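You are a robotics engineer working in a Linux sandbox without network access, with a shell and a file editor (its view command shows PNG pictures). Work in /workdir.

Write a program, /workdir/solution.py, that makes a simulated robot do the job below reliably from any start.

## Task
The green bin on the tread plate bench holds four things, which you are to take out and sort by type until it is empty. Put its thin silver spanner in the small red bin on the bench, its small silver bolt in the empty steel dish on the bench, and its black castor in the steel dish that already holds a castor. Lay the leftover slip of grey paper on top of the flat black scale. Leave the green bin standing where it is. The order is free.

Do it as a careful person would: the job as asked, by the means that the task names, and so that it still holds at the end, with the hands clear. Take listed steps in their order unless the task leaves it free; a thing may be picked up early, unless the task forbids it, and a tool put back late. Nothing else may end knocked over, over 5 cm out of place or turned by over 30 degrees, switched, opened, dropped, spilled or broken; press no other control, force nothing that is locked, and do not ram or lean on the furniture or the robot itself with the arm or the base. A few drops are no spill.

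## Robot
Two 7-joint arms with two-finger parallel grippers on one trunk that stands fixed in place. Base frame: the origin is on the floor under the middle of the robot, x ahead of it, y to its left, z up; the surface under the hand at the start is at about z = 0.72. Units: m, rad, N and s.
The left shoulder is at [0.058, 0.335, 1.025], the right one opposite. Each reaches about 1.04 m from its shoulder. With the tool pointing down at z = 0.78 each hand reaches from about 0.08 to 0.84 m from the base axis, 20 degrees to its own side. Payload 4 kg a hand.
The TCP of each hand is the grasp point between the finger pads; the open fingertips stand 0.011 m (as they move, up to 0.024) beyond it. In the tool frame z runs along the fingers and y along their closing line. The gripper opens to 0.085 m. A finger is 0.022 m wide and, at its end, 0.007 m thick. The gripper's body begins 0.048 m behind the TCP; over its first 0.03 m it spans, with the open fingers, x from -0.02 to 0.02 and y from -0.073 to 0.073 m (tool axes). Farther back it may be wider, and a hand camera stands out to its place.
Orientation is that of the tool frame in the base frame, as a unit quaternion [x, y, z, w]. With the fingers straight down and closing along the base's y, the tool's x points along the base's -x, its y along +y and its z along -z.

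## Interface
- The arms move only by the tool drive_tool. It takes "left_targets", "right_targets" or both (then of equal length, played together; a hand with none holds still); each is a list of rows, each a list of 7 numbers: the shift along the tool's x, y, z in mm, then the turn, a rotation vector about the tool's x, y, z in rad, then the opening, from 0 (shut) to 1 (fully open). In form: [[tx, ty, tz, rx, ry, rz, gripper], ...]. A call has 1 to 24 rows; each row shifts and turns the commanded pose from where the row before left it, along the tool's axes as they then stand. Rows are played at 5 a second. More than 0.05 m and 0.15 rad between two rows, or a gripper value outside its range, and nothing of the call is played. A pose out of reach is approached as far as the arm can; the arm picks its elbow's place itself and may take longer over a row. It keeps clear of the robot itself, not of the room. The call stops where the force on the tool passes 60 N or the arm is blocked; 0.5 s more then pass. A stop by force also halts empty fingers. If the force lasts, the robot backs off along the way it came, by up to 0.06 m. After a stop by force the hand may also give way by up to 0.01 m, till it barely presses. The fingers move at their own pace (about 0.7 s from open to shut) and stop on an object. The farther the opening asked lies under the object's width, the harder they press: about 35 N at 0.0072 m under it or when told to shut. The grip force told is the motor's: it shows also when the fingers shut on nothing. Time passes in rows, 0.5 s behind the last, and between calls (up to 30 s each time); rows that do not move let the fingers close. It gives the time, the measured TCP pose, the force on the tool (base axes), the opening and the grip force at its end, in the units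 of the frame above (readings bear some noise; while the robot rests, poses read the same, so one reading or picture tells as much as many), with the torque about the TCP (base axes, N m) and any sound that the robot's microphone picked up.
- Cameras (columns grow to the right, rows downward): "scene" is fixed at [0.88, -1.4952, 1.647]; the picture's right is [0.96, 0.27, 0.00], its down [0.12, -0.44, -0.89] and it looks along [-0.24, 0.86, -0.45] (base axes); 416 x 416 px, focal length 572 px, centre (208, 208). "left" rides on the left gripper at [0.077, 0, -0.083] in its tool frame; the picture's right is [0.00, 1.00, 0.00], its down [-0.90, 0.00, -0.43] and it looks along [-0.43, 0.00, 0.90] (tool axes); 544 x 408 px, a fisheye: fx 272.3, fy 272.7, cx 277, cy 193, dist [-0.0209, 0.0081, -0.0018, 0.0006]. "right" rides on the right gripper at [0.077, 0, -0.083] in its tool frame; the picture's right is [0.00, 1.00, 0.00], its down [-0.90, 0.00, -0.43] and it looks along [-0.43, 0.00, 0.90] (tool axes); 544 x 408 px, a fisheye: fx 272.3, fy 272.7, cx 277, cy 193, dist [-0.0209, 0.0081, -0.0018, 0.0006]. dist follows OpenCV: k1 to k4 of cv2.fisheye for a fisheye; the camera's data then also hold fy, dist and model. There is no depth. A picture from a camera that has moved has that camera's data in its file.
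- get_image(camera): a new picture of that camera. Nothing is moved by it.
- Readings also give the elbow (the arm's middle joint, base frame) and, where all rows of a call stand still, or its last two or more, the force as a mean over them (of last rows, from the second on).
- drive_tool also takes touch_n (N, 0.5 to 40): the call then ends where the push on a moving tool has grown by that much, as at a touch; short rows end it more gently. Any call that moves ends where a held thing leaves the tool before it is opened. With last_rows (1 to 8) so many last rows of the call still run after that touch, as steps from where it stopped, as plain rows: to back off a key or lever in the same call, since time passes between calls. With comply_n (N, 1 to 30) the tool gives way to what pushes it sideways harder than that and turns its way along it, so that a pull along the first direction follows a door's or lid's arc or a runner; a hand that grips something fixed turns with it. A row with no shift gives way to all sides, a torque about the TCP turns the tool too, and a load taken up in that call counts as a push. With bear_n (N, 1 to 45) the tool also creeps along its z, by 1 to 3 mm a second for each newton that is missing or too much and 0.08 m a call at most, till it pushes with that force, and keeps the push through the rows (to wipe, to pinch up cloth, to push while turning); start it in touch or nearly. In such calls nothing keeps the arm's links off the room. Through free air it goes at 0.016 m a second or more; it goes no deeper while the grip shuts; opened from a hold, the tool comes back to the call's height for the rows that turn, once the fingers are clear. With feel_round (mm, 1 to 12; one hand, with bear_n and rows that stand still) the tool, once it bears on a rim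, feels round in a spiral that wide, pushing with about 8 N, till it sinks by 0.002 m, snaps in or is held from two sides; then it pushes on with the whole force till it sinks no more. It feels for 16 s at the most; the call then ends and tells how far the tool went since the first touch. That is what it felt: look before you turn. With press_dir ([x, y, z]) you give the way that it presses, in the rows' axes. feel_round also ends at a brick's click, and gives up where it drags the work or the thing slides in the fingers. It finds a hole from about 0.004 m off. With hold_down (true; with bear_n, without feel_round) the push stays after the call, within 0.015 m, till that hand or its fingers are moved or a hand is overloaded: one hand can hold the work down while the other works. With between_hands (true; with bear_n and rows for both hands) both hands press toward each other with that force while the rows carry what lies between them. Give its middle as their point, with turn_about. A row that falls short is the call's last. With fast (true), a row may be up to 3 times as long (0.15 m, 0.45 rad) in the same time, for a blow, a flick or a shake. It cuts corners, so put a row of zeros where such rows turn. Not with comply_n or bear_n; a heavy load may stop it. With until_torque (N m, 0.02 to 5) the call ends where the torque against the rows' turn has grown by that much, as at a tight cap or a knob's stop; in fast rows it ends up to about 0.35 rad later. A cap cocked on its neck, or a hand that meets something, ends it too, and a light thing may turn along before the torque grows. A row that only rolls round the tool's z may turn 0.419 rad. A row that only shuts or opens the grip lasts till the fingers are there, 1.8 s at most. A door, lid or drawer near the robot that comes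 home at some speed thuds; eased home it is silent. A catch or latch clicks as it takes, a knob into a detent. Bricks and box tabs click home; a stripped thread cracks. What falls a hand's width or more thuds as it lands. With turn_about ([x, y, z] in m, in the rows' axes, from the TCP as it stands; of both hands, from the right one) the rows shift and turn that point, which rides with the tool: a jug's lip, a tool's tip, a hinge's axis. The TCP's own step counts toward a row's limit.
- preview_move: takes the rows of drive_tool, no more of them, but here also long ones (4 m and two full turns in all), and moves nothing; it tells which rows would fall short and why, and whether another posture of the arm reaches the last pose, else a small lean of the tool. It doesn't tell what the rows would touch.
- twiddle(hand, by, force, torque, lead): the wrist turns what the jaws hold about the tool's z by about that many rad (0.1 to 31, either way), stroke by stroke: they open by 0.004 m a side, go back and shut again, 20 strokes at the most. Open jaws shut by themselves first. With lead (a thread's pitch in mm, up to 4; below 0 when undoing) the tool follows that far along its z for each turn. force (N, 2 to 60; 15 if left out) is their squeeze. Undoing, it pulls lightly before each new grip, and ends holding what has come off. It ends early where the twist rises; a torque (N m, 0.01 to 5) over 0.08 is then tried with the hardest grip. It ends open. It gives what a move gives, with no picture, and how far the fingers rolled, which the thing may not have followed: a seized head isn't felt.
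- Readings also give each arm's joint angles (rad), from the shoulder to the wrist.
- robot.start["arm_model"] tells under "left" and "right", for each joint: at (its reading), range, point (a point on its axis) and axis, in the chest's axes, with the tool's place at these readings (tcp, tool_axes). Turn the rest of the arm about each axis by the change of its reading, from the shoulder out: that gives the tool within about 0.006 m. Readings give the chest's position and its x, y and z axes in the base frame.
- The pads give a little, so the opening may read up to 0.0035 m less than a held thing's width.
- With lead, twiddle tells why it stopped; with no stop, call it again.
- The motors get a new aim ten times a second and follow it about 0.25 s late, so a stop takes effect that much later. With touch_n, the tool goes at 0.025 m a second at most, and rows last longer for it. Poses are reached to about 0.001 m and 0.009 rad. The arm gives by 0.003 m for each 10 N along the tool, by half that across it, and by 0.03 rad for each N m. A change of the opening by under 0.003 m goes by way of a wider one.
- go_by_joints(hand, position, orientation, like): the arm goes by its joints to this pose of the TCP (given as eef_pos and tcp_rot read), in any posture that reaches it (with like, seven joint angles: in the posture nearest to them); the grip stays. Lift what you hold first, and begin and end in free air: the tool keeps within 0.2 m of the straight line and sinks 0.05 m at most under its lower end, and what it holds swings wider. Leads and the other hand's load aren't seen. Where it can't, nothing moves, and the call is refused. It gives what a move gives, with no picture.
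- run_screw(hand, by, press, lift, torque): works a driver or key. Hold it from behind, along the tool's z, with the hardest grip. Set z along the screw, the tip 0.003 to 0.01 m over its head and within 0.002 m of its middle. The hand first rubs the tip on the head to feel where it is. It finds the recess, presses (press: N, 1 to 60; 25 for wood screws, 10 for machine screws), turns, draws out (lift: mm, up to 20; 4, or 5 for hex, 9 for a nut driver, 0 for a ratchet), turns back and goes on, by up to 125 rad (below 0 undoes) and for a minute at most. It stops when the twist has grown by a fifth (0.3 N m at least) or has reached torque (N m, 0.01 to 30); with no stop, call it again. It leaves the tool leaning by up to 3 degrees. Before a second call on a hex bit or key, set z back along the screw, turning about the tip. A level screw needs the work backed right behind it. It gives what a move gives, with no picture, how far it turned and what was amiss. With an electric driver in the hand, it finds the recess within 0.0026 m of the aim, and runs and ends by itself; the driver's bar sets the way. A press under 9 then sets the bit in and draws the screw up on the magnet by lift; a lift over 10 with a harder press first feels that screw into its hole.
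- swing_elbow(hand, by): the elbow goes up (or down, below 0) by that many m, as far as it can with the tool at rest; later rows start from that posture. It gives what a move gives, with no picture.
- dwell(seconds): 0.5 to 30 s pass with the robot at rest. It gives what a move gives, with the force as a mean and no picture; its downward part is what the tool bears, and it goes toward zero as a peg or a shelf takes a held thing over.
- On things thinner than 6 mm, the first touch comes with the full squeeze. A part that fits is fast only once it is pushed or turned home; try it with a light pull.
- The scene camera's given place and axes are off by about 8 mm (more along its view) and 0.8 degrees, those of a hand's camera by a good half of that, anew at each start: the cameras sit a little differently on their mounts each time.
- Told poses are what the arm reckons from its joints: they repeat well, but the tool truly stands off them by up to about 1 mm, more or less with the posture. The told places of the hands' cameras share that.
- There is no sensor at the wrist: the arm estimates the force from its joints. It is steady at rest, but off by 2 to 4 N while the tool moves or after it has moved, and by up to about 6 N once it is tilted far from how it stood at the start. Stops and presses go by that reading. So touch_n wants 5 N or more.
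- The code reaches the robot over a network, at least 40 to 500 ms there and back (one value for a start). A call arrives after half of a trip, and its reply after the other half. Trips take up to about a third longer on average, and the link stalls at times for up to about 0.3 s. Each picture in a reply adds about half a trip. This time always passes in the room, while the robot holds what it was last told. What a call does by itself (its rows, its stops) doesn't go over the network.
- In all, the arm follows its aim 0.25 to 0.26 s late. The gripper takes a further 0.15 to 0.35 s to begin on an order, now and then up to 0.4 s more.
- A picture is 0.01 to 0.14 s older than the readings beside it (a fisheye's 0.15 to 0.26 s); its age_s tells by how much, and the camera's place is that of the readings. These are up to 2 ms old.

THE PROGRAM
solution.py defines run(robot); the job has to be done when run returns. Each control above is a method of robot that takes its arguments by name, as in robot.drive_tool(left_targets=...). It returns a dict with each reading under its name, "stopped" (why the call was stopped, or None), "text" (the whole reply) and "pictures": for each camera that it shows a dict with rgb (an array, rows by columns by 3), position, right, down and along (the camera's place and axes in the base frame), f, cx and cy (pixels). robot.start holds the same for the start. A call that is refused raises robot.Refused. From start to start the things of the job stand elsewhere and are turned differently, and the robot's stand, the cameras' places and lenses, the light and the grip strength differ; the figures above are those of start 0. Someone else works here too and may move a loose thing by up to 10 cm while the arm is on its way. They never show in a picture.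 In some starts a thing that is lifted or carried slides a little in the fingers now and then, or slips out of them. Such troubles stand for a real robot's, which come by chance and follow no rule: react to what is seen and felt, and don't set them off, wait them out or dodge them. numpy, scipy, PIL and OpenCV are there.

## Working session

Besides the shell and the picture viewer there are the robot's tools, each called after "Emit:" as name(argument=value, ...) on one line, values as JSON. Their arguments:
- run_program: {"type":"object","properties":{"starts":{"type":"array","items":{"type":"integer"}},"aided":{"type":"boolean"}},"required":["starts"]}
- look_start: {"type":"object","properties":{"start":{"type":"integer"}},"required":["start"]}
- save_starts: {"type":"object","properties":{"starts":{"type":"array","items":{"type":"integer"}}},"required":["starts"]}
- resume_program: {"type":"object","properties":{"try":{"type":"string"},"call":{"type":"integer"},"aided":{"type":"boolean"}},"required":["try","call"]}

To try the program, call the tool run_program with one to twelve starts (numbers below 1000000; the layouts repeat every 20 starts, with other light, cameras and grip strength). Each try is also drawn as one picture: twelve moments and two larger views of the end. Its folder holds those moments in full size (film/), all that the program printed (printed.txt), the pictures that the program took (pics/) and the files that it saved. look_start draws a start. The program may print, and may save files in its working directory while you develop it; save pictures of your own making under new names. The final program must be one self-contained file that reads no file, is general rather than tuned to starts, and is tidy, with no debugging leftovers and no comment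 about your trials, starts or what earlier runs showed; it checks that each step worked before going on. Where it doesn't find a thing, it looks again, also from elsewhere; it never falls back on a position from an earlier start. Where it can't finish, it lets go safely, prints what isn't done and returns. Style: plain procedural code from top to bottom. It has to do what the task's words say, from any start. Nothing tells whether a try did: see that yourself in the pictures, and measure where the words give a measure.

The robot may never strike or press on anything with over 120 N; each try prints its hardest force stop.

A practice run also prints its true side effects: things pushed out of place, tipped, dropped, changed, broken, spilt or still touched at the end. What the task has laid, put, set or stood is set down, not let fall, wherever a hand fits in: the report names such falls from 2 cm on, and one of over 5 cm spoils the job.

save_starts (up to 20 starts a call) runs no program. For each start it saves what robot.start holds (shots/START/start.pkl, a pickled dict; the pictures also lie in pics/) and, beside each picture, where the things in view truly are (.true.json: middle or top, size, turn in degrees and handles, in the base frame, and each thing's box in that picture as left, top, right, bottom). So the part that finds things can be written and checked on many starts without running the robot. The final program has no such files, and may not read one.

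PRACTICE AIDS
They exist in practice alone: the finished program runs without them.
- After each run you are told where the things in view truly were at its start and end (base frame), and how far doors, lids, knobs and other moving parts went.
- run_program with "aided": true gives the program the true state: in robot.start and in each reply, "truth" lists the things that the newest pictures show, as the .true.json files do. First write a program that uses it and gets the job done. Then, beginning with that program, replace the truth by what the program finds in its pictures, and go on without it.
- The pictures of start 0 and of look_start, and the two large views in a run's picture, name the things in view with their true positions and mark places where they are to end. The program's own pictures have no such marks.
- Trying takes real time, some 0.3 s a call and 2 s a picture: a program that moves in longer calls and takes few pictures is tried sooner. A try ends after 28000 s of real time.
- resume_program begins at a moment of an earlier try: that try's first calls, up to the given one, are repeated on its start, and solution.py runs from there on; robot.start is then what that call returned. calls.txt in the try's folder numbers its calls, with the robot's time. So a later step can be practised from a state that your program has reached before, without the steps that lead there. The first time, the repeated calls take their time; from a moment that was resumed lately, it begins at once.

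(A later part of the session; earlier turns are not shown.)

Emit:
run_program(starts=[1,2,3,4,5,6,7,9,10,11,17,19], aided=true)

```text
start 1: the program ran to its end; ended at 269 s after 133 calls; force stops 0; side effects: none; picture: runs/007_start1/film.png
truly, at the start (base frame, m): bare castor middle [0.526, 0.051, 0.726], turned -89.0 degrees; steel parts dish middle [0.8, 0.32, 0.741], turned -90.0 degrees; spanner middle [0.6, 0.025, 0.728], turned -90.0 degrees; small red spares bin middle [0.581, -0.409, 0.77], turned -31.0 degrees; steel parts dish middle [0.584, -0.187, 0.741], turned -78.0 degrees; paper scrap middle [0.555, 0.14, 0.724], its own corners [[0.563, 0.21, 0.724], [0.489, 0.116, 0.724], [0.548, 0.069, 0.724], [0.622, 0.164, 0.724]], 100% lying open; kitchen scale middle [0.551, 0.43, 0.729], turned -161.0 degrees; large green spares bin middle [0.555, 0.07, 0.79], turned 0.0 degrees; bare castor wheel middle [0.526, 0.037, 0.765], turned to -0.5 degrees (shut 0.0, open 360.0); bare castor fork middle [0.526, 0.046, 0.746], turned to -1.3 degrees (shut 0.0, open 360.0)
truly, at the end (base frame, m): bare castor middle [0.771, 0.338, 0.755], turned -22.0 degrees; steel parts dish middle [0.8, 0.32, 0.741], turned -90.0 degrees; spanner middle [0.58, -0.41, 0.728], turned -120.0 degrees; small red spares bin middle [0.581, -0.409, 0.77], turned -31.0 degrees; castor bolt middle [0.584, -0.187, 0.738], turned -90.0 degrees; steel parts dish middle [0.584, -0.187, 0.741], turned -78.0 degrees; paper scrap middle [0.557, 0.439, 0.742], its own corners [[0.563, 0.507, 0.738], [0.496, 0.423, 0.738], [0.554, 0.376, 0.738], [0.622, 0.46, 0.738]], 96% lying open; kitchen scale middle [0.551, 0.43, 0.729], turned -161.0 degrees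; kitchen scale tare button middle [0.471, 0.493, 0.739], slid to -0.0 (shut 0.0, open 0.002); bare castor wheel middle [0.751, 0.347, 0.79], turned to -0.9 degrees (shut 0.0, open 360.0); bare castor fork middle [0.759, 0.343, 0.771], turned to 7.3 degrees (shut 0.0, open 360.0); castor wheel middle [0.746, -0.317, 0.736], turned to -0.4 degrees (shut 0.0, open 360.0); far brake castor wheel middle [0.799, 0.307, 0.775], turned to -89.6 degrees (shut 0.0, open 360.0); far brake castor fork middle [0.798, 0.316, 0.756], turned to 9.7 degrees (shut 0.0, open 360.0); castor fork middle [0.764, -0.308, 0.74], turned to -2.6 degrees (shut 0.0, open 360.0); front-row full polythene bag second from the right middle [0.773, -0.306, 0.74]
truly, parts that move: bare castor wheel turns from 0 (shut) to 360 (open) degrees: -0.5 at the start, -0.9 to -0.5 on the way, -0.9 at the end; bare castor fork turns from 0 (shut) to 360 (open) degrees: -1.3 at the start, -3.8 to 7.3 on the way, 7.3 at the end; kitchen scale tare button slides from 0 (shut) to 2 (open) mm: -0 at the start, -0 to -0 on the way, -0 at the end; far brake castor wheel turns from 0 (shut) to 360 (open) degrees: 0.1 at the start, -89.6 to 0.1 on the way, -89.6 at the end; far brake castor fork turns from 0 (shut) to 360 (open) degrees: -12.6 at the start, -12.9 to 9.7 on the way, 9.7 at the end; far brake castor pedal turns from 0 (shut) to 24 (open) degrees: -0 at the start, -0 to -0 on the way, 0 at the end; castor wheel turns from 0 (shut) to 360 (open) degrees: -0.1 at the start, -0.4 to -0 on the way, -0.4 at the end; castor wheel turns from 0 (shut) to 360 (open) degrees: -0.4 at the start, -0.4 to -0.4 on the way, -0.4 at the end

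start 2: the program ran to its end; ended at 222 s after 121 calls; force stops 0; side effects: none; picture: runs/007_start2/film.png
truly, at the start (base frame, m): bare castor middle [0.526, 0.101, 0.726], turned -89.0 degrees; steel parts dish middle [0.8, 0.37, 0.741], turned -90.0 degrees; spanner middle [0.6, 0.075, 0.728], turned -90.0 degrees; small red spares bin middle [0.58, -0.405, 0.77], turned 28.0 degrees; steel parts dish middle [0.609, -0.182, 0.741], turned 93.0 degrees; paper scrap middle [0.555, 0.19, 0.724], its own corners [[0.563, 0.26, 0.724], [0.489, 0.166, 0.724], [0.548, 0.119, 0.724], [0.622, 0.214, 0.724]], 100% lying open; kitchen scale middle [0.535, 0.414, 0.729], turned 64.0 degrees; kitchen scale tare button middle [0.636, 0.426, 0.739], slid to -0.0 (shut 0.0, open 0.002); large green spares bin middle [0.555, 0.12, 0.79], turned 0.0 degrees; far brake castor wheel middle [0.797, 0.356, 0.775], turned to 0.1 degrees (shut 0.0, open 360.0); bare castor wheel middle [0.526, 0.087, 0.765], turned to -0.5 degrees (shut 0.0, open 360.0); bare castor fork middle [0.526, 0.096, 0.746], turned to -1.3 degrees (shut 0.0, open 360.0); far brake castor fork middle [0.799, 0.365, 0.756], turned to -12.6 degrees (shut 0.0, open 360.0); far brake castor pedal middle [0.793, 0.336, 0.746], turned to -0.0 degrees (shut 0.0, open 24.0); far brake castor middle [0.8, 0.37, 0.736], turned -90.0 degrees
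truly, at the end (base frame, m): bare castor middle [0.762, 0.378, 0.757], turned -32.0 degrees; steel parts dish middle [0.8, 0.37, 0.741], turned -90.0 degrees; spanner middle [0.577, -0.404, 0.728], turned 123.0 degrees; small red spares bin middle [0.58, -0.405, 0.77], turned 28.0 degrees; castor bolt middle [0.607, -0.181, 0.738], turned -85.0 degrees; steel parts dish middle [0.609, -0.182, 0.741], turned 93.0 degrees; paper scrap middle [0.544, 0.425, 0.744], its own corners [[0.548, 0.491, 0.738], [0.481, 0.407, 0.738], [0.539, 0.36, 0.738], [0.607, 0.443, 0.738]], 96% lying open; kitchen scale middle [0.535, 0.414, 0.729], turned 64.0 degrees; kitchen scale tare button middle [0.636, 0.426, 0.739], slid to -0.0 (shut 0.0, open 0.002); bare castor wheel middle [0.739, 0.394, 0.787], turned to -1.4 degrees (shut 0.0, open 360.0); bare castor fork middle [0.75, 0.386, 0.771], turned to 6.3 degrees (shut 0.0, open 360.0); far brake castor wheel middle [0.799, 0.361, 0.775], turned to -96.7 degrees (shut 0.0, open 360.0); far brake castor fork middle [0.796, 0.37, 0.756], turned to 22.0 degrees (shut 0.0, open 360.0); castor wheel middle [0.746, -0.267, 0.736], turned to -0.4 degrees (shut 0.0, open 360.0); large green spares bin middle [0.554, 0.12, 0.79], turned 0.0 degrees; bagged castor middle [0.75, -0.372, 0.745], turned 90.0 degrees
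truly, parts that move: kitchen scale tare button slides from 0 (shut) to 2 (open) mm: -0 at the start, -0 to -0 on the way, -0 at the end; far brake castor wheel turns from 0 (shut) to 360 (open) degrees: 0.1 at the start, -96.7 to 0.1 on the way, -96.7 at the end; bare castor wheel turns from 0 (shut) to 360 (open) degrees: -0.5 at the start, -1.5 to -0.5 on the way, -1.4 at the end; bare castor fork turns from 0 (shut) to 360 (open) degrees: -1.3 at the start, -5.5 to 6.6 on the way, 6.3 at the end; far brake castor fork turns from 0 (shut) to 360 (open) degrees: -12.6 at the start, -13.7 to 22 on the way, 22 at the end; far brake castor pedal turns from 0 (shut) to 24 (open) degrees: -0 at the start, -0 to -0 on the way, -0 at the end; tool drawer slides from 0 (shut) to 340 (open) mm: 0 at the start, 0 to 0 on the way, 0 at the end; castor wheel turns from 0 (shut) to 360 (open) degrees: -0.1 at the start, -0.4 to -0 on the way, -0.4 at the end

start 3: the program ran to its end; ended at 232 s after 121 calls; force stops 0; side effects: none; picture: runs/007_start3/film.png
truly, at the start (base frame, m): bare castor middle [0.476, 0.051, 0.726], turned -89.0 degrees; steel parts dish middle [0.75, 0.32, 0.741], turned -90.0 degrees; spanner middle [0.55, 0.025, 0.728], turned -90.0 degrees; small red spares bin middle [0.486, -0.425, 0.77], turned 123.0 degrees; castor bolt middle [0.485, -0.026, 0.728], turned -90.0 degrees; steel parts dish middle [0.52, -0.17, 0.741], turned -90.0 degrees; paper scrap middle [0.505, 0.14, 0.724], its own corners [[0.513, 0.21, 0.724], [0.439, 0.116, 0.724], [0.498, 0.069, 0.724], [0.572, 0.164, 0.724]], 100% lying open; kitchen scale middle [0.484, 0.379, 0.729], turned -95.0 degrees; bare castor wheel middle [0.476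, 0.037, 0.765], turned to -0.5 degrees (shut 0.0, open 360.0); bare castor fork middle [0.476, 0.046, 0.746], turned to -1.3 degrees (shut 0.0, open 360.0); large green spares bin middle [0.505, 0.07, 0.79], turned 0.0 degrees; kitchen scale tare button middle [0.393, 0.332, 0.739], slid to -0.0 (shut 0.0, open 0.002); full polythene bag middle [0.714, -0.061, 0.74]; frontmost empty polythene bag of the heap middle [0.758, -0.107, 0.777]; bagged castor middle [0.71, -0.045, 0.745], turned -5.0 degrees; castor fork middle [0.713, -0.065, 0.74], turned to -1.2 degrees (shut 0.0, open 360.0)
truly, at the end (base frame, m): bare castor middle [0.721, 0.32, 0.736], turned -91.0 degrees; steel parts dish middle [0.75, 0.32, 0.741], turned -90.0 degrees; spanner middle [0.485, -0.426, 0.728], turned -146.0 degrees; small red spares bin middle [0.486, -0.425, 0.77], turned 123.0 degrees; castor bolt middle [0.522, -0.17, 0.738], turned -90.0 degrees; steel parts dish middle [0.52, -0.17, 0.741], turned -90.0 degrees; paper scrap middle [0.474, 0.365, 0.742], its own corners [[0.48, 0.433, 0.738], [0.412, 0.349, 0.738], [0.471, 0.302, 0.738], [0.539, 0.385, 0.738]], 98% lying open; kitchen scale middle [0.484, 0.379, 0.729], turned -95.0 degrees; kitchen scale tare button middle [0.393, 0.332, 0.739], slid to -0.0 (shut 0.0, open 0.002); bare castor wheel middle [0.721, 0.306, 0.775], turned to -0.8 degrees (shut 0.0, open 360.0); bare castor fork middle [0.721, 0.315, 0.756], turned to 1.1 degrees (shut 0.0, open 360.0); castor wheel middle [0.696, -0.317, 0.736], turned to -0.4 degrees (shut 0.0, open 360.0); castor fork middle [0.714, -0.308, 0.74], turned to -2.6 degrees (shut 0.0, open 360.0); front-row full polythene bag second from the right middle [0.723, -0.306, 0.74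]; bagged castor middle [0.7, -0.422, 0.745], turned 90.0 degrees; castor out of the front-row bag second from the ri middle [0.733, -0.302, 0.745], turned -89.0 degrees
truly, parts that move: bare castor wheel turns from 0 (shut) to 360 (open) degrees: -0.5 at the start, -0.8 to -0.5 on the way, -0.8 at the end; bare castor fork turns from 0 (shut) to 360 (open) degrees: -1.3 at the start, -1.3 to 1.1 on the way, 1.1 at the end; kitchen scale tare button slides from 0 (shut) to 2 (open) mm: -0 at the start, -0 to -0 on the way, -0 at the end; castor fork turns from 0 (shut) to 360 (open) degrees: -1.2 at the start, -2.6 to -1.2 on the way, -2.6 at the end; far brake castor wheel turns from 0 (shut) to 360 (open) degrees: 0.1 at the start, 0.1 to 0.1 on the way, 0.1 at the end; far brake castor fork turns from 0 (shut) to 360 (open) degrees: -12.6 at the start, -12.6 to -11.6 on the way, -11.6 at the end; far brake castor pedal turns from 0 (shut) to 24 (open) degrees: -0 at the start, -0 to -0 on the way, -0 at the end; castor wheel turns from 0 (shut) to 360 (open) degrees: -0.1 at the start, -0.4 to -0 on the way, -0.4 at the end

start 4: the program ran to its end; ended at 278 s after 121 calls; force stops 0; side effects: none; picture: runs/007_start4/film.png
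truly, at the start (base frame, m): bare castor middle [0.476, 0.051, 0.726], turned -89.0 degrees; steel parts dish middle [0.75, 0.32, 0.741], turned -90.0 degrees; spanner middle [0.55, 0.025, 0.728], turned -90.0 degrees; small red spares bin middle [0.504, -0.413, 0.77], turned -100.0 degrees; steel parts dish middle [0.52, -0.17, 0.741], turned -90.0 degrees; paper scrap middle [0.505, 0.14, 0.724], its own corners [[0.513, 0.21, 0.724], [0.439, 0.116, 0.724], [0.498, 0.069, 0.724], [0.572, 0.164, 0.724]], 100% lying open; kitchen scale middle [0.504, 0.402, 0.729], turned 118.0 degrees; kitchen scale tare button middle [0.554, 0.491, 0.739], slid to -0.0 (shut 0.0, open 0.002); far brake castor wheel middle [0.747, 0.306, 0.775], turned to 0.1 degrees (shut 0.0, open 360.0); bare castor wheel middle [0.476, 0.037, 0.765], turned to -0.5 degrees (shut 0.0, open 360.0); far brake castor fork middle [0.749, 0.315, 0.756], turned to -12.6 degrees (shut 0.0, open 360.0); far brake castor pedal middle [0.743, 0.286, 0.746], turned to -0.0 degrees (shut 0.0, open 24.0); far brake castor middle [0.75, 0.32, 0.736], turned -90.0 degrees; bare castor fork middle [0.476, 0.046, 0.746], turned to -1.3 degrees (shut 0.0, open 360.0); large green spares bin middle [0.505, 0.07, 0.79], turned 0.0 degrees; bagged castor middle [0.71, -0.045, 0.745], turned -5.0 degrees
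truly, at the end (base frame, m): bare castor middle [0.72, 0.32, 0.736], turned -91.0 degrees; steel parts dish middle [0.75, 0.32, 0.741], turned -90.0 degrees; spanner middle [0.505, -0.413, 0.728], turned 171.0 degrees; small red spares bin middle [0.504, -0.412, 0.77], turned -100.0 degrees; castor bolt middle [0.519, -0.171, 0.738], turned -91.0 degrees; steel parts dish middle [0.52, -0.17, 0.741], turned -90.0 degrees; paper scrap middle [0.513, 0.413, 0.744], its own corners [[0.517, 0.478, 0.738], [0.45, 0.395, 0.738], [0.509, 0.348, 0.738], [0.576, 0.431, 0.738]], 96% lying open; kitchen scale middle [0.504, 0.402, 0.729], turned 118.0 degrees; kitchen scale tare button middle [0.554, 0.491, 0.739], slid to -0.0 (shut 0.0, open 0.002); bare castor wheel middle [0.72, 0.306, 0.775], turned to -0.9 degrees (shut 0.0, open 360.0); bare castor fork middle [0.72, 0.315, 0.756], turned to 1.1 degrees (shut 0.0, open 360.0); castor wheel middle [0.696, -0.317, 0.736], turned to -0.4 degrees (shut 0.0, open 360.0); castor fork middle [0.714, -0.308, 0.74], turned to -2.6 degrees (shut 0.0, open 360.0); front-row full polythene bag second from the right middle [0.723, -0.306, 0.74]; bagged castor middle [0.7, -0.422, 0.745], turned 90.0 degrees; castor out of the front-row bag second from the ri middle [0.733, -0.302, 0.745], turned -89.0 degrees
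truly, parts that move: kitchen scale tare button slides from 0 (shut) to 2 (open) mm: -0 at the start, -0 to -0 on the way, -0 at the end; far brake castor wheel turns from 0 (shut) to 360 (open) degrees: 0.1 at the start, 0 to 0.1 on the way, 0 at the end; bare castor wheel turns from 0 (shut) to 360 (open) degrees: -0.5 at the start, -0.9 to -0.5 on the way, -0.9 at the end; far brake castor fork turns from 0 (shut) to 360 (open) degrees: -12.6 at the start, -12.7 to -12.6 on the way, -12.7 at the end; far brake castor pedal turns from 0 (shut) to 24 (open) degrees: -0 at the start, -0 to -0 on the way, -0 at the end; bare castor fork turns from 0 (shut) to 360 (open) degrees: -1.3 at the start, -1.3 to 1.1 on the way, 1.1 at the end; tool drawer slides from 0 (shut) to 340 (open) mm: 0 at the start, 0 to 0 on the way, 0 at the end; castor wheel turns from 0 (shut) to 360 (open) degrees: -0.1 at the start, -0.4 to -0 on the way, -0.4 at the end

start 5: the program ran to its end; ended at 242 s after 121 calls; force stops 0; side effects: none; picture: runs/007_start5/film.png
truly, at the start (base frame, m): bare castor middle [0.476, 0.051, 0.726], turned -89.0 degrees; steel parts dish middle [0.75, 0.32, 0.741], turned -90.0 degrees; spanner middle [0.55, 0.025, 0.728], turned -90.0 degrees; small red spares bin middle [0.511, -0.415, 0.77], turned 93.0 degrees; castor bolt middle [0.485, -0.026, 0.728], turned -90.0 degrees; steel parts dish middle [0.52, -0.17, 0.741], turned -90.0 degrees; paper scrap middle [0.505, 0.14, 0.724], its own corners [[0.513, 0.21, 0.724], [0.439, 0.116, 0.724], [0.498, 0.069, 0.724], [0.572, 0.164, 0.724]], 100% lying open; kitchen scale middle [0.51, 0.461, 0.729], turned 94.0 degrees; large green spares bin middle [0.505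, 0.07, 0.79], turned 0.0 degrees; bare castor wheel middle [0.476, 0.037, 0.765], turned to -0.5 degrees (shut 0.0, open 360.0); bare castor fork middle [0.476, 0.046, 0.746], turned to -1.3 degrees (shut 0.0, open 360.0); far brake castor wheel middle [0.747, 0.306, 0.775], turned to 0.1 degrees (shut 0.0, open 360.0); far brake castor pedal middle [0.743, 0.286, 0.746], turned to -0.0 degrees (shut 0.0, open 24.0); far brake castor fork middle [0.749, 0.315, 0.756], turned to -12.6 degrees (shut 0.0, open 360.0); far brake castor middle [0.75, 0.32, 0.736], turned -90.0 degrees; castor wheel middle [0.72, 0.078, 0.736], turned to -0.1 degrees (shut 0.0, open 360.0)
truly, at the end (base frame, m): bare castor middle [0.722, 0.321, 0.736], turned -89.0 degrees; steel parts dish middle [0.75, 0.32, 0.741], turned -90.0 degrees; spanner middle [0.51, -0.417, 0.728], turned -176.0 degrees; small red spares bin middle [0.511, -0.415, 0.77], turned 93.0 degrees; castor bolt middle [0.52, -0.169, 0.738], turned -91.0 degrees; steel parts dish middle [0.52, -0.17, 0.741], turned -90.0 degrees; paper scrap middle [0.514, 0.466, 0.742], its own corners [[0.519, 0.534, 0.738], [0.453, 0.449, 0.738], [0.512, 0.403, 0.738], [0.578, 0.488, 0.738]], 97% lying open; kitchen scale middle [0.51, 0.461, 0.729], turned 94.0 degrees; kitchen scale tare button middle [0.592, 0.522, 0.739], slid to -0.0 (shut 0.0, open 0.002); bare castor wheel middle [0.722, 0.307, 0.775], turned to -0.9 degrees (shut 0.0, open 360.0); bare castor fork middle [0.722, 0.316, 0.756], turned to 0.3 degrees (shut 0.0, open 360.0); castor wheel middle [0.696, -0.317, 0.736], turned to -0.4 degrees (shut 0.0, open 360.0); castor fork middle [0.714, -0.308, 0.74], turned to -2.6 degrees (shut 0.0, open 360.0);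 front-row full polythene bag second from the right middle [0.723, -0.306, 0.74]; bagged castor middle [0.7, -0.422, 0.745], turned 90.0 degrees; far brake castor wheel middle [0.777, 0.305, 0.775], turned to 0.0 degrees (shut 0.0, open 360.0)
truly, parts that move: bare castor wheel turns from 0 (shut) to 360 (open) degrees: -0.5 at the start, -0.9 to -0.5 on the way, -0.9 at the end; bare castor fork turns from 0 (shut) to 360 (open) degrees: -1.3 at the start, -1.3 to 0.3 on the way, 0.3 at the end; far brake castor wheel turns from 0 (shut) to 360 (open) degrees: 0.1 at the start, 0 to 0.1 on the way, 0 at the end; far brake castor pedal turns from 0 (shut) to 24 (open) degrees: -0 at the start, -0 to -0 on the way, -0 at the end; far brake castor fork turns from 0 (shut) to 360 (open) degrees: -12.6 at the start, -12.6 to -11.9 on the way, -11.9 at the end; castor wheel turns from 0 (shut) to 360 (open) degrees: -0.1 at the start, -0.4 to -0 on the way, -0.4 at the end; kitchen scale tare button slides from 0 (shut) to 2 (open) mm: -0 at the start, -0 to -0 on the way, -0 at the end; castor wheel turns from 0 (shut) to 360 (open) degrees: -0.4 at the start, -0.4 to -0.4 on the way, -0.4 at the end

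start 6: the program ran to its end; ended at 254 s after 121 calls; force stops 0; side effects: none; picture: runs/007_start6/film.png
truly, at the start (base frame, m): bare castor middle [0.526, 0.101, 0.726], turned -89.0 degrees; steel parts dish middle [0.8, 0.37, 0.741], turned -90.0 degrees; spanner middle [0.6, 0.075, 0.728], turned -90.0 degrees; small red spares bin middle [0.581, -0.385, 0.77], turned -5.0 degrees; castor bolt middle [0.535, 0.024, 0.728], turned -90.0 degrees; steel parts dish middle [0.499, -0.141, 0.741], turned 7.0 degrees; paper scrap middle [0.555, 0.19, 0.724], its own corners [[0.563, 0.26, 0.724], [0.489, 0.166, 0.724], [0.548, 0.119, 0.724], [0.622, 0.214, 0.724]], 100% lying open; kitchen scale middle [0.531, 0.452, 0.729], turned -136.0 degrees; large green spares bin middle [0.555, 0.12, 0.79], turned 0.0 degrees; bare castor wheel middle [0.526, 0.087, 0.765], turned to -0.5 degrees (shut 0.0, open 360.0); bare castor fork middle [0.526, 0.096, 0.746], turned to -1.3 degrees (shut 0.0, open 360.0); kitchen scale tare button middle [0.432, 0.476, 0.739], slid to -0.0 (shut 0.0, open 0.002); far brake castor wheel middle [0.797, 0.356, 0.775], turned to 0.1 degrees (shut 0.0, open 360.0); far brake castor pedal middle [0.793, 0.336, 0.746], turned to -0.0 degrees (shut 0.0, open 24.0); castor wheel middle [0.77, 0.128, 0.736], turned to -0.1 degrees (shut 0.0, open 360.0); far brake castor fork middle [0.799, 0.365, 0.756], turned to -12.6 degrees (shut 0.0, open 360.0)
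truly, at the end (base frame, m): bare castor middle [0.775, 0.359, 0.758], turned -75.0 degrees; steel parts dish middle [0.8, 0.37, 0.741], turned -90.0 degrees; spanner middle [0.582, -0.387, 0.728], turned -94.0 degrees; small red spares bin middle [0.582, -0.385, 0.77], turned -5.0 degrees; castor bolt middle [0.502, -0.142, 0.738], turned -94.0 degrees; steel parts dish middle [0.499, -0.141, 0.741], turned 7.0 degrees; paper scrap middle [0.539, 0.462, 0.744], its own corners [[0.543, 0.527, 0.738], [0.476, 0.444, 0.738], [0.534, 0.397, 0.738], [0.602, 0.48, 0.738]], 96% lying open; kitchen scale middle [0.531, 0.452, 0.729], turned -136.0 degrees; kitchen scale tare button middle [0.432, 0.476, 0.739], slid to -0.0 (shut 0.0, open 0.002); bare castor wheel middle [0.745, 0.337, 0.776], turned to -72.0 degrees (shut 0.0, open 360.0); bare castor fork middle [0.759, 0.35, 0.767], turned to 8.3 degrees (shut 0.0, open 360.0); far brake castor wheel middle [0.808, 0.358, 0.775], turned to 0.3 degrees (shut 0.0, open 360.0); castor wheel middle [0.746, -0.267, 0.736], turned to -0.4 degrees (shut 0.0, open 360.0); large green spares bin middle [0.555, 0.12, 0.79], turned 0.0 degrees; bagged castor middle [0.75, -0.372, 0.745], turned 90.0 degrees; far brake castor fork middle [0.807, 0.367, 0.756], turned to 12.0 degrees (shut 0.0, open 360.0)
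truly, parts that move: bare castor wheel turns from 0 (shut) to 360 (open) degrees: -0.5 at the start, -72 to -0.5 on the way, -72 at the end; bare castor fork turns from 0 (shut) to 360 (open) degrees: -1.3 at the start, -1.3 to 8.3 on the way, 8.3 at the end; kitchen scale tare button slides from 0 (shut) to 2 (open) mm: -0 at the start, -0 to -0 on the way, -0 at the end; far brake castor wheel turns from 0 (shut) to 360 (open) degrees: 0.1 at the start, -19.2 to 0.9 on the way, 0.3 at the end; far brake castor pedal turns from 0 (shut) to 24 (open) degrees: -0 at the start, -0 to -0 on the way, -0 at the end; castor wheel turns from 0 (shut) to 360 (open) degrees: -0.1 at the start, -0.4 to -0 on the way, -0.4 at the end; far brake castor fork turns from 0 (shut) to 360 (open) degrees: -12.6 at the start, -13.3 to 12 on the way, 12 at the end; tool drawer slides from 0 (shut) to 340 (open) mm: 0 at the start, 0 to 0 on the way, 0 at the end

start 7: the program ran to its end; ended at 212 s after 121 calls; force stops 0; side effects: none; picture: runs/007_start7/film.png
truly, at the start (base frame, m): bare castor middle [0.526, 0.001, 0.726], turned -89.0 degrees; steel parts dish middle [0.8, 0.27, 0.741], turned -90.0 degrees; spanner middle [0.6, -0.025, 0.728], turned -90.0 degrees; small red spares bin middle [0.506, -0.455, 0.77], turned -11.0 degrees; castor bolt middle [0.535, -0.076, 0.728], turned -90.0 degrees; steel parts dish middle [0.57, -0.22, 0.741], turned -90.0 degrees; paper scrap middle [0.555, 0.09, 0.724], its own corners [[0.563, 0.16, 0.724], [0.489, 0.066, 0.724], [0.548, 0.019, 0.724], [0.622, 0.114, 0.724]], 100% lying open; kitchen scale middle [0.53, 0.359, 0.729], turned 162.0 degrees; large green spares bin middle [0.555,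 0.02, 0.79], turned 0.0 degrees; bare castor wheel middle [0.526, -0.013, 0.765], turned to -0.5 degrees (shut 0.0, open 360.0); bare castor fork middle [0.526, -0.004, 0.746], turned to -1.3 degrees (shut 0.0, open 360.0)
truly, at the end (base frame, m): bare castor middle [0.658, 0.248, 0.744], turned 157.0 degrees; steel parts dish middle [0.8, 0.27, 0.741], turned -90.0 degrees; spanner middle [0.506, -0.456, 0.728], turned -100.0 degrees; small red spares bin middle [0.506, -0.455, 0.77], turned -11.0 degrees; castor bolt middle [0.57, -0.219, 0.738], turned -90.0 degrees; steel parts dish middle [0.57, -0.22, 0.741], turned -90.0 degrees; paper scrap middle [0.518, 0.346, 0.742], its own corners [[0.522, 0.414, 0.738], [0.458, 0.328, 0.738], [0.518, 0.283, 0.738], [0.582, 0.369, 0.738]], 97% lying open; kitchen scale middle [0.53, 0.359, 0.729], turned 162.0 degrees; kitchen scale tare button middle [0.505, 0.458, 0.739], slid to -0.0 (shut 0.0, open 0.002); bare castor wheel middle [0.66, 0.289, 0.738], turned to -86.0 degrees (shut 0.0, open 360.0); bare castor fork middle [0.661, 0.268, 0.74], turned to 13.2 degrees (shut 0.0, open 360.0); castor wheel middle [0.746, -0.367, 0.736], turned to -0.4 degrees (shut 0.0, open 360.0); castor fork middle [0.764, -0.358, 0.74], turned to -2.6 degrees (shut 0.0, open 360.0); front-row full polythene bag second from the right middle [0.773, -0.356, 0.74]; far brake castor wheel middle [0.791, 0.256, 0.775], turned to -72.2 degrees (shut 0.0, open 360.0); large green spares bin middle [0.555, 0.02, 0.79], turned 0.0 degrees
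truly, parts that move: bare castor wheel turns from 0 (shut) to 360 (open) degrees: -0.5 at the start, -86 to -0.5 on the way, -86 at the end; bare castor fork turns from 0 (shut) to 360 (open) degrees: -1.3 at the start, -1.3 to 34.7 on the way, 13.2 at the end; kitchen scale tare button slides from 0 (shut) to 2 (open) mm: -0 at the start, -0 to -0 on the way, -0 at the end; far brake castor wheel turns from 0 (shut) to 360 (open) degrees: 0.1 at the start, -72.2 to 0.1 on the way, -72.2 at the end; far brake castor fork turns from 0 (shut) to 360 (open) degrees: -12.6 at the start, -16.4 to -4 on the way, -4 at the end; far brake castor pedal turns from 0 (shut) to 24 (open) degrees: -0 at the start, -0 to -0 on the way, -0 at the end; tool drawer slides from 0 (shut) to 340 (open) mm: 0 at the start, 0 to 0 on the way, 0 at the end; castor wheel turns from 0 (shut) to 360 (open) degrees: -0.1 at the start, -0.4 to -0 on the way, -0.4 at the end

start 9: the program ran to its end; ended at 297 s after 150 calls; force stops 0; side effects: none; picture: runs/007_start9/film.png
truly, at the start (base frame, m): bare castor middle [0.476, 0.051, 0.726], turned -89.0 degrees; steel parts dish middle [0.75, 0.32, 0.741], turned -90.0 degrees; spanner middle [0.55, 0.025, 0.728], turned -90.0 degrees; small red spares bin middle [0.478, -0.425, 0.77], turned -130.0 degrees; castor bolt middle [0.485, -0.026, 0.728], turned -90.0 degrees; steel parts dish middle [0.537, -0.203, 0.741], turned 175.0 degrees; paper scrap middle [0.505, 0.14, 0.724], its own corners [[0.513, 0.21, 0.724], [0.439, 0.116, 0.724], [0.498, 0.069, 0.724], [0.572, 0.164, 0.724]], 100% lying open; kitchen scale middle [0.496, 0.36, 0.729], turned -13.0 degrees; bare castor wheel middle [0.476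, 0.037, 0.765], turned to -0.5 degrees (shut 0.0, open 360.0); large green spares bin middle [0.505, 0.07, 0.79], turned 0.0 degrees; bare castor fork middle [0.476, 0.046, 0.746], turned to -1.3 degrees (shut 0.0, open 360.0); kitchen scale tare button middle [0.53, 0.264, 0.739], slid to -0.0 (shut 0.0, open 0.002); bagged castor middle [0.71, -0.045, 0.745], turned -5.0 degrees; full polythene bag middle [0.714, -0.061, 0.74]; castor fork middle [0.713, -0.065, 0.74], turned to -1.2 degrees (shut 0.0, open 360.0); frontmost empty polythene bag of the heap middle [0.758, -0.107, 0.777]
truly, at the end (base frame, m): bare castor middle [0.721, 0.321, 0.736], turned -89.0 degrees; steel parts dish middle [0.75, 0.32, 0.741], turned -90.0 degrees; spanner middle [0.506, 0.021, 0.728], turned -88.0 degrees; small red spares bin middle [0.478, -0.425, 0.77], turned -130.0 degrees; castor bolt middle [0.539, -0.203, 0.738], turned -98.0 degrees; steel parts dish middle [0.537, -0.203, 0.741], turned 175.0 degrees; paper scrap middle [0.486, 0.345, 0.742], its own corners [[0.49, 0.413, 0.738], [0.425, 0.327, 0.738], [0.486, 0.282, 0.738], [0.55, 0.368, 0.738]], 97% lying open; kitchen scale middle [0.496, 0.36, 0.729], turned -13.0 degrees; kitchen scale tare button middle [0.53, 0.264, 0.739], slid to -0.0 (shut 0.0, open 0.002); bare castor wheel middle [0.721, 0.307, 0.775], turned to -0.8 degrees (shut 0.0, open 360.0); bare castor fork middle [0.721, 0.316, 0.756], turned to -0.7 degrees (shut 0.0, open 360.0); castor wheel middle [0.696, -0.317, 0.736], turned to -0.4 degrees (shut 0.0, open 360.0); castor fork middle [0.714, -0.308, 0.74], turned to -2.6 degrees (shut 0.0, open 360.0); front-row full polythene bag second from the right middle [0.723, -0.306, 0.74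]; bagged castor middle [0.7, -0.422, 0.745], turned 90.0 degrees; castor out of the front-row bag second from the ri middle [0.733, -0.302, 0.745], turned -89.0 degrees
truly, parts that move: bare castor wheel turns from 0 (shut) to 360 (open) degrees: -0.5 at the start, -0.9 to -0.5 on the way, -0.8 at the end; bare castor fork turns from 0 (shut) to 360 (open) degrees: -1.3 at the start, -1.3 to 0.1 on the way, -0.7 at the end; kitchen scale tare button slides from 0 (shut) to 2 (open) mm: -0 at the start, -0 to -0 on the way, -0 at the end; castor fork turns from 0 (shut) to 360 (open) degrees: -1.2 at the start, -2.6 to -1.2 on the way, -2.6 at the end; far brake castor wheel turns from 0 (shut) to 360 (open) degrees: 0.1 at the start, 0 to 0.1 on the way, 0 at the end; far brake castor fork turns from 0 (shut) to 360 (open) degrees: -12.6 at the start, -12.6 to -12.3 on the way, -12.3 at the end; far brake castor pedal turns from 0 (shut) to 24 (open) degrees: -0 at the start, -0 to -0 on the way, -0 at the end; castor wheel turns from 0 (shut) to 360 (open) degrees: -0.1 at the start, -0.4 to -0.1 on the way, -0.4 at the end

start 10: the program ran to its end; ended at 233 s after 121 calls; force stops 0; side effects: none; picture: runs/007_start10/film.png
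truly, at the start (base frame, m): bare castor middle [0.476, 0.001, 0.726], turned -89.0 degrees; steel parts dish middle [0.75, 0.27, 0.741], turned -90.0 degrees; spanner middle [0.55, -0.025, 0.728], turned -90.0 degrees; small red spares bin middle [0.491, -0.492, 0.77], turned -15.0 degrees; castor bolt middle [0.485, -0.076, 0.728], turned -90.0 degrees; steel parts dish middle [0.52, -0.22, 0.741], turned -90.0 degrees; paper scrap middle [0.505, 0.09, 0.724], its own corners [[0.513, 0.16, 0.724], [0.439, 0.066, 0.724], [0.498, 0.019, 0.724], [0.572, 0.114, 0.724]], 100% lying open; kitchen scale middle [0.475, 0.37, 0.729], turned 161.0 degrees; bare castor wheel middle [0.476, -0.013, 0.765], turned to -0.5 degrees (shut 0.0, open 360.0); bare castor fork middle [0.476, -0.004, 0.746], turned to -1.3 degrees (shut 0.0, open 360.0); large green spares bin middle [0.505, 0.02, 0.79], turned 0.0 degrees; bagged castor middle [0.71, -0.095, 0.745], turned -5.0 degrees; full polythene bag middle [0.714, -0.111, 0.74]; castor fork middle [0.713, -0.115, 0.74], turned to -1.2 degrees (shut 0.0, open 360.0); frontmost empty polythene bag of the heap middle [0.758, -0.157, 0.777]; castor wheel middle [0.72, -0.134, 0.736], turned to -0.0 degrees (shut 0.0, open 360.0)
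truly, at the end (base frame, m): bare castor middle [0.722, 0.27, 0.736], turned -90.0 degrees; steel parts dish middle [0.75, 0.27, 0.741], turned -90.0 degrees; spanner middle [0.492, -0.495, 0.728], turned -104.0 degrees; small red spares bin middle [0.492, -0.492, 0.77], turned -15.0 degrees; castor bolt middle [0.521, -0.219, 0.738], turned -90.0 degrees; steel parts dish middle [0.52, -0.22, 0.741], turned -90.0 degrees; paper scrap middle [0.469, 0.366, 0.747], its own corners [[0.476, 0.429, 0.739], [0.408, 0.345, 0.748], [0.468, 0.329, 0.782], [0.526, 0.382, 0.764]], 79% lying open; kitchen scale middle [0.475, 0.37, 0.729], turned 161.0 degrees; kitchen scale tare button middle [0.452, 0.469, 0.739], slid to -0.0 (shut 0.0, open 0.002); castor wheel middle [0.696, -0.367, 0.736], turned to -0.4 degrees (shut 0.0, open 360.0); bare castor wheel middle [0.722, 0.256, 0.775], turned to -0.7 degrees (shut 0.0, open 360.0); castor fork middle [0.714, -0.358, 0.74], turned to -2.6 degrees (shut 0.0, open 360.0); front-row full polythene bag second from the right middle [0.723, -0.356, 0.74]; bare castor fork middle [0.722, 0.265, 0.756], turned to 0.6 degrees (shut 0.0, open 360.0); castor out of the front-row bag second from the ri middle [0.733, -0.352, 0.745], turned -89.0 degrees; full polythene bag middle [0.721, -0.239, 0.74]
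truly, parts that move: bare castor wheel turns from 0 (shut) to 360 (open) degrees: -0.5 at the start, -0.7 to -0.5 on the way, -0.7 at the end; bare castor fork turns from 0 (shut) to 360 (open) degrees: -1.3 at the start, -1.3 to 0.9 on the way, 0.6 at the end; castor fork turns from 0 (shut) to 360 (open) degrees: -1.2 at the start, -2.6 to -1.2 on the way, -2.6 at the end; castor wheel turns from 0 (shut) to 360 (open) degrees: -0 at the start, -0.4 to -0 on the way, -0.4 at the end; kitchen scale tare button slides from 0 (shut) to 2 (open) mm: -0 at the start, -0 to -0 on the way, -0 at the end; far brake castor wheel turns from 0 (shut) to 360 (open) degrees: 0.1 at the start, -0.2 to 0.1 on the way, -0.2 at the end; far brake castor fork turns from 0 (shut) to 360 (open) degrees: -12.6 at the start, -12.6 to -11.2 on the way, -11.6 at the end; far brake castor pedal turns from 0 (shut) to 24 (open) degrees: -0 at the start, -0 to -0 on the way, -0 at the end

start 11: the program ran to its end; ended at 221 s after 121 calls; force stops 0; side effects: none; picture: runs/007_start11/film.png
truly, at the start (base frame, m): bare castor middle [0.526, 0.051, 0.726], turned -89.0 degrees; steel parts dish middle [0.8, 0.32, 0.741], turned -90.0 degrees; spanner middle [0.6, 0.025, 0.728], turned -90.0 degrees; small red spares bin middle [0.525, -0.344, 0.77], turned -86.0 degrees; castor bolt middle [0.535, -0.026, 0.728], turned -90.0 degrees; steel parts dish middle [0.57, -0.17, 0.741], turned -90.0 degrees; paper scrap middle [0.555, 0.14, 0.724], its own corners [[0.563, 0.21, 0.724], [0.489, 0.116, 0.724], [0.548, 0.069, 0.724], [0.622, 0.164, 0.724]], 100% lying open; kitchen scale middle [0.576, 0.433, 0.729], turned 178.0 degrees; large green spares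 bin middle [0.555, 0.07, 0.79], turned 0.0 degrees; bare castor wheel middle [0.526, 0.037, 0.765], turned to -0.5 degrees (shut 0.0, open 360.0); bare castor fork middle [0.526, 0.046, 0.746], turned to -1.3 degrees (shut 0.0, open 360.0); kitchen scale tare button middle [0.524, 0.521, 0.739], slid to -0.0 (shut 0.0, open 0.002); far brake castor wheel middle [0.797, 0.306, 0.775], turned to 0.1 degrees (shut 0.0, open 360.0); far brake castor pedal middle [0.793, 0.286, 0.746], turned to -0.0 degrees (shut 0.0, open 24.0); far brake castor fork middle [0.799, 0.315, 0.756], turned to -12.6 degrees (shut 0.0, open 360.0)
truly, at the end (base frame, m): bare castor middle [0.767, 0.33, 0.748], turned -15.0 degrees; steel parts dish middle [0.8, 0.32, 0.741], turned -90.0 degrees; spanner middle [0.524, -0.345, 0.728], turned -175.0 degrees; small red spares bin middle [0.525, -0.344, 0.77], turned -86.0 degrees; castor bolt middle [0.571, -0.17, 0.738], turned -90.0 degrees; steel parts dish middle [0.57, -0.17, 0.741], turned -90.0 degrees; paper scrap middle [0.565, 0.419, 0.743], its own corners [[0.571, 0.487, 0.738], [0.504, 0.402, 0.741], [0.563, 0.357, 0.738], [0.63, 0.44, 0.738]], 95% lying open; kitchen scale middle [0.576, 0.433, 0.729], turned 178.0 degrees; kitchen scale tare button middle [0.524, 0.521, 0.739], slid to -0.0 (shut 0.0, open 0.002); bare castor wheel middle [0.761, 0.336, 0.788], turned to 4.4 degrees (shut 0.0, open 360.0); bare castor fork middle [0.762, 0.332, 0.768], turned to 17.3 degrees (shut 0.0, open 360.0); castor wheel middle [0.746, -0.317, 0.736], turned to -0.4 degrees (shut 0.0, open 360.0); far brake castor wheel middle [0.803, 0.305, 0.775], turned to -52.1 degrees (shut 0.0, open 360.0); castor fork middle [0.764, -0.308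, 0.74], turned to -2.6 degrees (shut 0.0, open 360.0); front-row full polythene bag second from the right middle [0.773, -0.306, 0.74]; far brake castor fork middle [0.803, 0.314, 0.756], turned to -0.9 degrees (shut 0.0, open 360.0)
truly, parts that move: bare castor wheel turns from 0 (shut) to 360 (open) degrees: -0.5 at the start, -0.6 to 4.4 on the way, 4.4 at the end; bare castor fork turns from 0 (shut) to 360 (open) degrees: -1.3 at the start, -5.2 to 17.3 on the way, 17.3 at the end; kitchen scale tare button slides from 0 (shut) to 2 (open) mm: -0 at the start, -0 to -0 on the way, -0 at the end; far brake castor wheel turns from 0 (shut) to 360 (open) degrees: 0.1 at the start, -52.1 to 0.1 on the way, -52.1 at the end; far brake castor pedal turns from 0 (shut) to 24 (open) degrees: -0 at the start, -0 to -0 on the way, -0 at the end; far brake castor fork turns from 0 (shut) to 360 (open) degrees: -12.6 at the start, -13.9 to -0.9 on the way, -0.9 at the end; castor wheel turns from 0 (shut) to 360 (open) degrees: -0.1 at the start, -0.4 to -0 on the way, -0.4 at the end; castor wheel turns from 0 (shut) to 360 (open) degrees: -0.4 at the start, -0.4 to -0.4 on the way, -0.4 at the end

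start 17: the program ran to its end; ended at 290 s after 139 calls; force stops 0; side effects: none; picture: runs/007_start17/film.png
truly, at the start (base frame, m): bare castor middle [0.426, 0.051, 0.726], turned -89.0 degrees; steel parts dish middle [0.7, 0.32, 0.741], turned -90.0 degrees; spanner middle [0.5, 0.025, 0.728], turned -90.0 degrees; small red spares bin middle [0.454, -0.406, 0.77], turned -68.0 degrees; castor bolt middle [0.435, -0.026, 0.728], turned -90.0 degrees; steel parts dish middle [0.47, -0.17, 0.741], turned -90.0 degrees; paper scrap middle [0.455, 0.14, 0.724], its own corners [[0.463, 0.21, 0.724], [0.389, 0.116, 0.724], [0.448, 0.07, 0.724], [0.522, 0.164, 0.724]], 100% lying open; kitchen scale middle [0.503, 0.42, 0.729], turned -173.0 degrees; bare castor wheel middle [0.426, 0.037, 0.765], turned to -0.5 degrees (shut 0.0, open 360.0); large green spares bin middle [0.455, 0.07, 0.79], turned 0.0 degrees; bare castor fork middle [0.426, 0.046, 0.746], turned to -1.3 degrees (shut 0.0, open 360.0); far brake castor wheel middle [0.697, 0.306, 0.775], turned to 0.1 degrees (shut 0.0, open 360.0); far brake castor pedal middle [0.693, 0.287, 0.746], turned to -0.0 degrees (shut 0.0, open 24.0); far brake castor fork middle [0.699, 0.315, 0.756], turned to -12.6 degrees (shut 0.0, open 360.0); bagged castor middle [0.66, -0.045, 0.745], turned -5.0 degrees; frontmost empty polythene bag of the heap middle [0.708, -0.107, 0.777]
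truly, at the end (base frame, m): bare castor middle [0.672, 0.32, 0.736], turned -88.0 degrees; steel parts dish middle [0.7, 0.32, 0.741], turned -90.0 degrees; spanner middle [0.442, 0.015, 0.728], turned -106.0 degrees; small red spares bin middle [0.454, -0.406, 0.77], turned -68.0 degrees; castor bolt middle [0.47, -0.169, 0.738], turned -90.0 degrees; steel parts dish middle [0.47, -0.17, 0.741], turned -90.0 degrees; paper scrap middle [0.491, 0.406, 0.743], its own corners [[0.496, 0.474, 0.738], [0.431, 0.389, 0.738], [0.489, 0.342, 0.738], [0.555, 0.428, 0.738]], 96% lying open; kitchen scale middle [0.503, 0.42, 0.729], turned -173.0 degrees; kitchen scale tare button middle [0.438, 0.499, 0.739], slid to -0.0 (shut 0.0, open 0.002); bare castor wheel middle [0.672, 0.306, 0.775], turned to -0.6 degrees (shut 0.0, open 360.0); bare castor fork middle [0.672, 0.315, 0.756], turned to -2.5 degrees (shut 0.0, open 360.0); castor wheel middle [0.646, -0.317, 0.736], turned to -0.4 degrees (shut 0.0, open 360.0); castor fork middle [0.664, -0.307, 0.74], turned to -2.6 degrees (shut 0.0, open 360.0); front-row full polythene bag second from the right middle [0.673, -0.306, 0.74]; castor out of the front-row bag second from the ri middle [0.683, -0.302, 0.745], turned -89.0 degrees; bagged castor middle [0.65, -0.422, 0.745], turned 90.0 degrees
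truly, parts that move: bare castor wheel turns from 0 (shut) to 360 (open) degrees: -0.5 at the start, -0.7 to -0.5 on the way, -0.6 at the end; bare castor fork turns from 0 (shut) to 360 (open) degrees: -1.3 at the start, -2.9 to -1.3 on the way, -2.5 at the end; far brake castor wheel turns from 0 (shut) to 360 (open) degrees: 0.1 at the start, -0.6 to 0.1 on the way, -0.6 at the end; far brake castor pedal turns from 0 (shut) to 24 (open) degrees: -0 at the start, -0 to -0 on the way, -0 at the end; far brake castor fork turns from 0 (shut) to 360 (open) degrees: -12.6 at the start, -13.2 to -12.4 on the way, -12.4 at the end; kitchen scale tare button slides from 0 (shut) to 2 (open) mm: -0 at the start, -0 to -0 on the way, -0 at the end; castor wheel turns from 0 (shut) to 360 (open) degrees: -0.1 at the start, -0.4 to -0 on the way, -0.4 at the end; castor wheel turns from 0 (shut) to 360 (open) degrees: -0.4 at the start, -0.4 to -0.4 on the way, -0.4 at the end

start 19: the program ran to its end; ended at 225 s after 121 calls; force stops 0; side effects: none; picture: runs/007_start19/film.png
truly, at the start (base frame, m): bare castor middle [0.426, 0.101, 0.726], turned -89.0 degrees; steel parts dish middle [0.7, 0.37, 0.741], turned -90.0 degrees; spanner middle [0.5, 0.075, 0.728], turned -90.0 degrees; small red spares bin middle [0.452, -0.373, 0.77], turned -101.0 degrees; castor bolt middle [0.435, 0.024, 0.728], turned -90.0 degrees; steel parts dish middle [0.484, -0.159, 0.741], turned -33.0 degrees; paper scrap middle [0.455, 0.19, 0.724], its own corners [[0.463, 0.26, 0.724], [0.389, 0.166, 0.724], [0.448, 0.12, 0.724], [0.522, 0.214, 0.724]], 100% lying open; kitchen scale middle [0.485, 0.446, 0.729], turned 102.0 degrees; bare castor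 wheel middle [0.426, 0.087, 0.765], turned to -0.5 degrees (shut 0.0, open 360.0); large green spares bin middle [0.455, 0.12, 0.79], turned 0.0 degrees; bare castor fork middle [0.426, 0.096, 0.746], turned to -1.3 degrees (shut 0.0, open 360.0); frontmost empty polythene bag of the heap middle [0.708, -0.057, 0.777]; far brake castor wheel middle [0.697, 0.356, 0.775], turned to 0.1 degrees (shut 0.0, open 360.0); bagged castor middle [0.66, 0.005, 0.745], turned -5.0 degrees; full polythene bag middle [0.664, -0.011, 0.74]; castor fork middle [0.663, -0.015, 0.74], turned to -1.2 degrees (shut 0.0, open 360.0)
truly, at the end (base frame, m): bare castor middle [0.671, 0.37, 0.736], turned -89.0 degrees; steel parts dish middle [0.7, 0.37, 0.741], turned -90.0 degrees; spanner middle [0.45, -0.372, 0.728], turned 172.0 degrees; small red spares bin middle [0.452, -0.372, 0.77], turned -100.0 degrees; castor bolt middle [0.484, -0.158, 0.738], turned -90.0 degrees; steel parts dish middle [0.484, -0.159, 0.741], turned -33.0 degrees; paper scrap middle [0.474, 0.432, 0.742], its own corners [[0.48, 0.5, 0.738], [0.413, 0.415, 0.738], [0.472, 0.369, 0.738], [0.539, 0.453, 0.738]], 95% lying open; kitchen scale middle [0.485, 0.446, 0.729], turned 102.0 degrees; kitchen scale tare button middle [0.558, 0.517, 0.739], slid to -0.0 (shut 0.0, open 0.002); bare castor wheel middle [0.671, 0.356, 0.775], turned to -0.8 degrees (shut 0.0, open 360.0); bare castor fork middle [0.671, 0.365, 0.756], turned to -0.5 degrees (shut 0.0, open 360.0); castor wheel middle [0.646, -0.267, 0.736], turned to -0.4 degrees (shut 0.0, open 360.0); bagged castor middle [0.65, -0.372, 0.745], turned 90.0 degrees; far brake castor wheel middle [0.726, 0.357, 0.775], turned to 0.1 degrees (shut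 0.0, open 360.0); castor fork middle [0.664, -0.258, 0.74], turned to -2.6 degrees (shut 0.0, open 360.0); front-row full polythene bag second from the right middle [0.673, -0.256, 0.74]
truly, parts that move: bare castor wheel turns from 0 (shut) to 360 (open) degrees: -0.5 at the start, -0.8 to -0.5 on the way, -0.8 at the end; bare castor fork turns from 0 (shut) to 360 (open) degrees: -1.3 at the start, -1.3 to -0.5 on the way, -0.5 at the end; far brake castor wheel turns from 0 (shut) to 360 (open) degrees: 0.1 at the start, 0.1 to 0.1 on the way, 0.1 at the end; castor fork turns from 0 (shut) to 360 (open) degrees: -1.2 at the start, -2.6 to -1.2 on the way, -2.6 at the end; kitchen scale tare button slides from 0 (shut) to 2 (open) mm: -0 at the start, -0 to -0 on the way, -0 at the end; far brake castor fork turns from 0 (shut) to 360 (open) degrees: -12.6 at the start, -13.3 to -12.6 on the way, -13.2 at the end; far brake castor pedal turns from 0 (shut) to 24 (open) degrees: -0 at the start, -0 to -0 on the way, -0 at the end; castor wheel turns from 0 (shut) to 360 (open) degrees: -0.1 at the start, -0.4 to -0 on the way, -0.4 at the end
```

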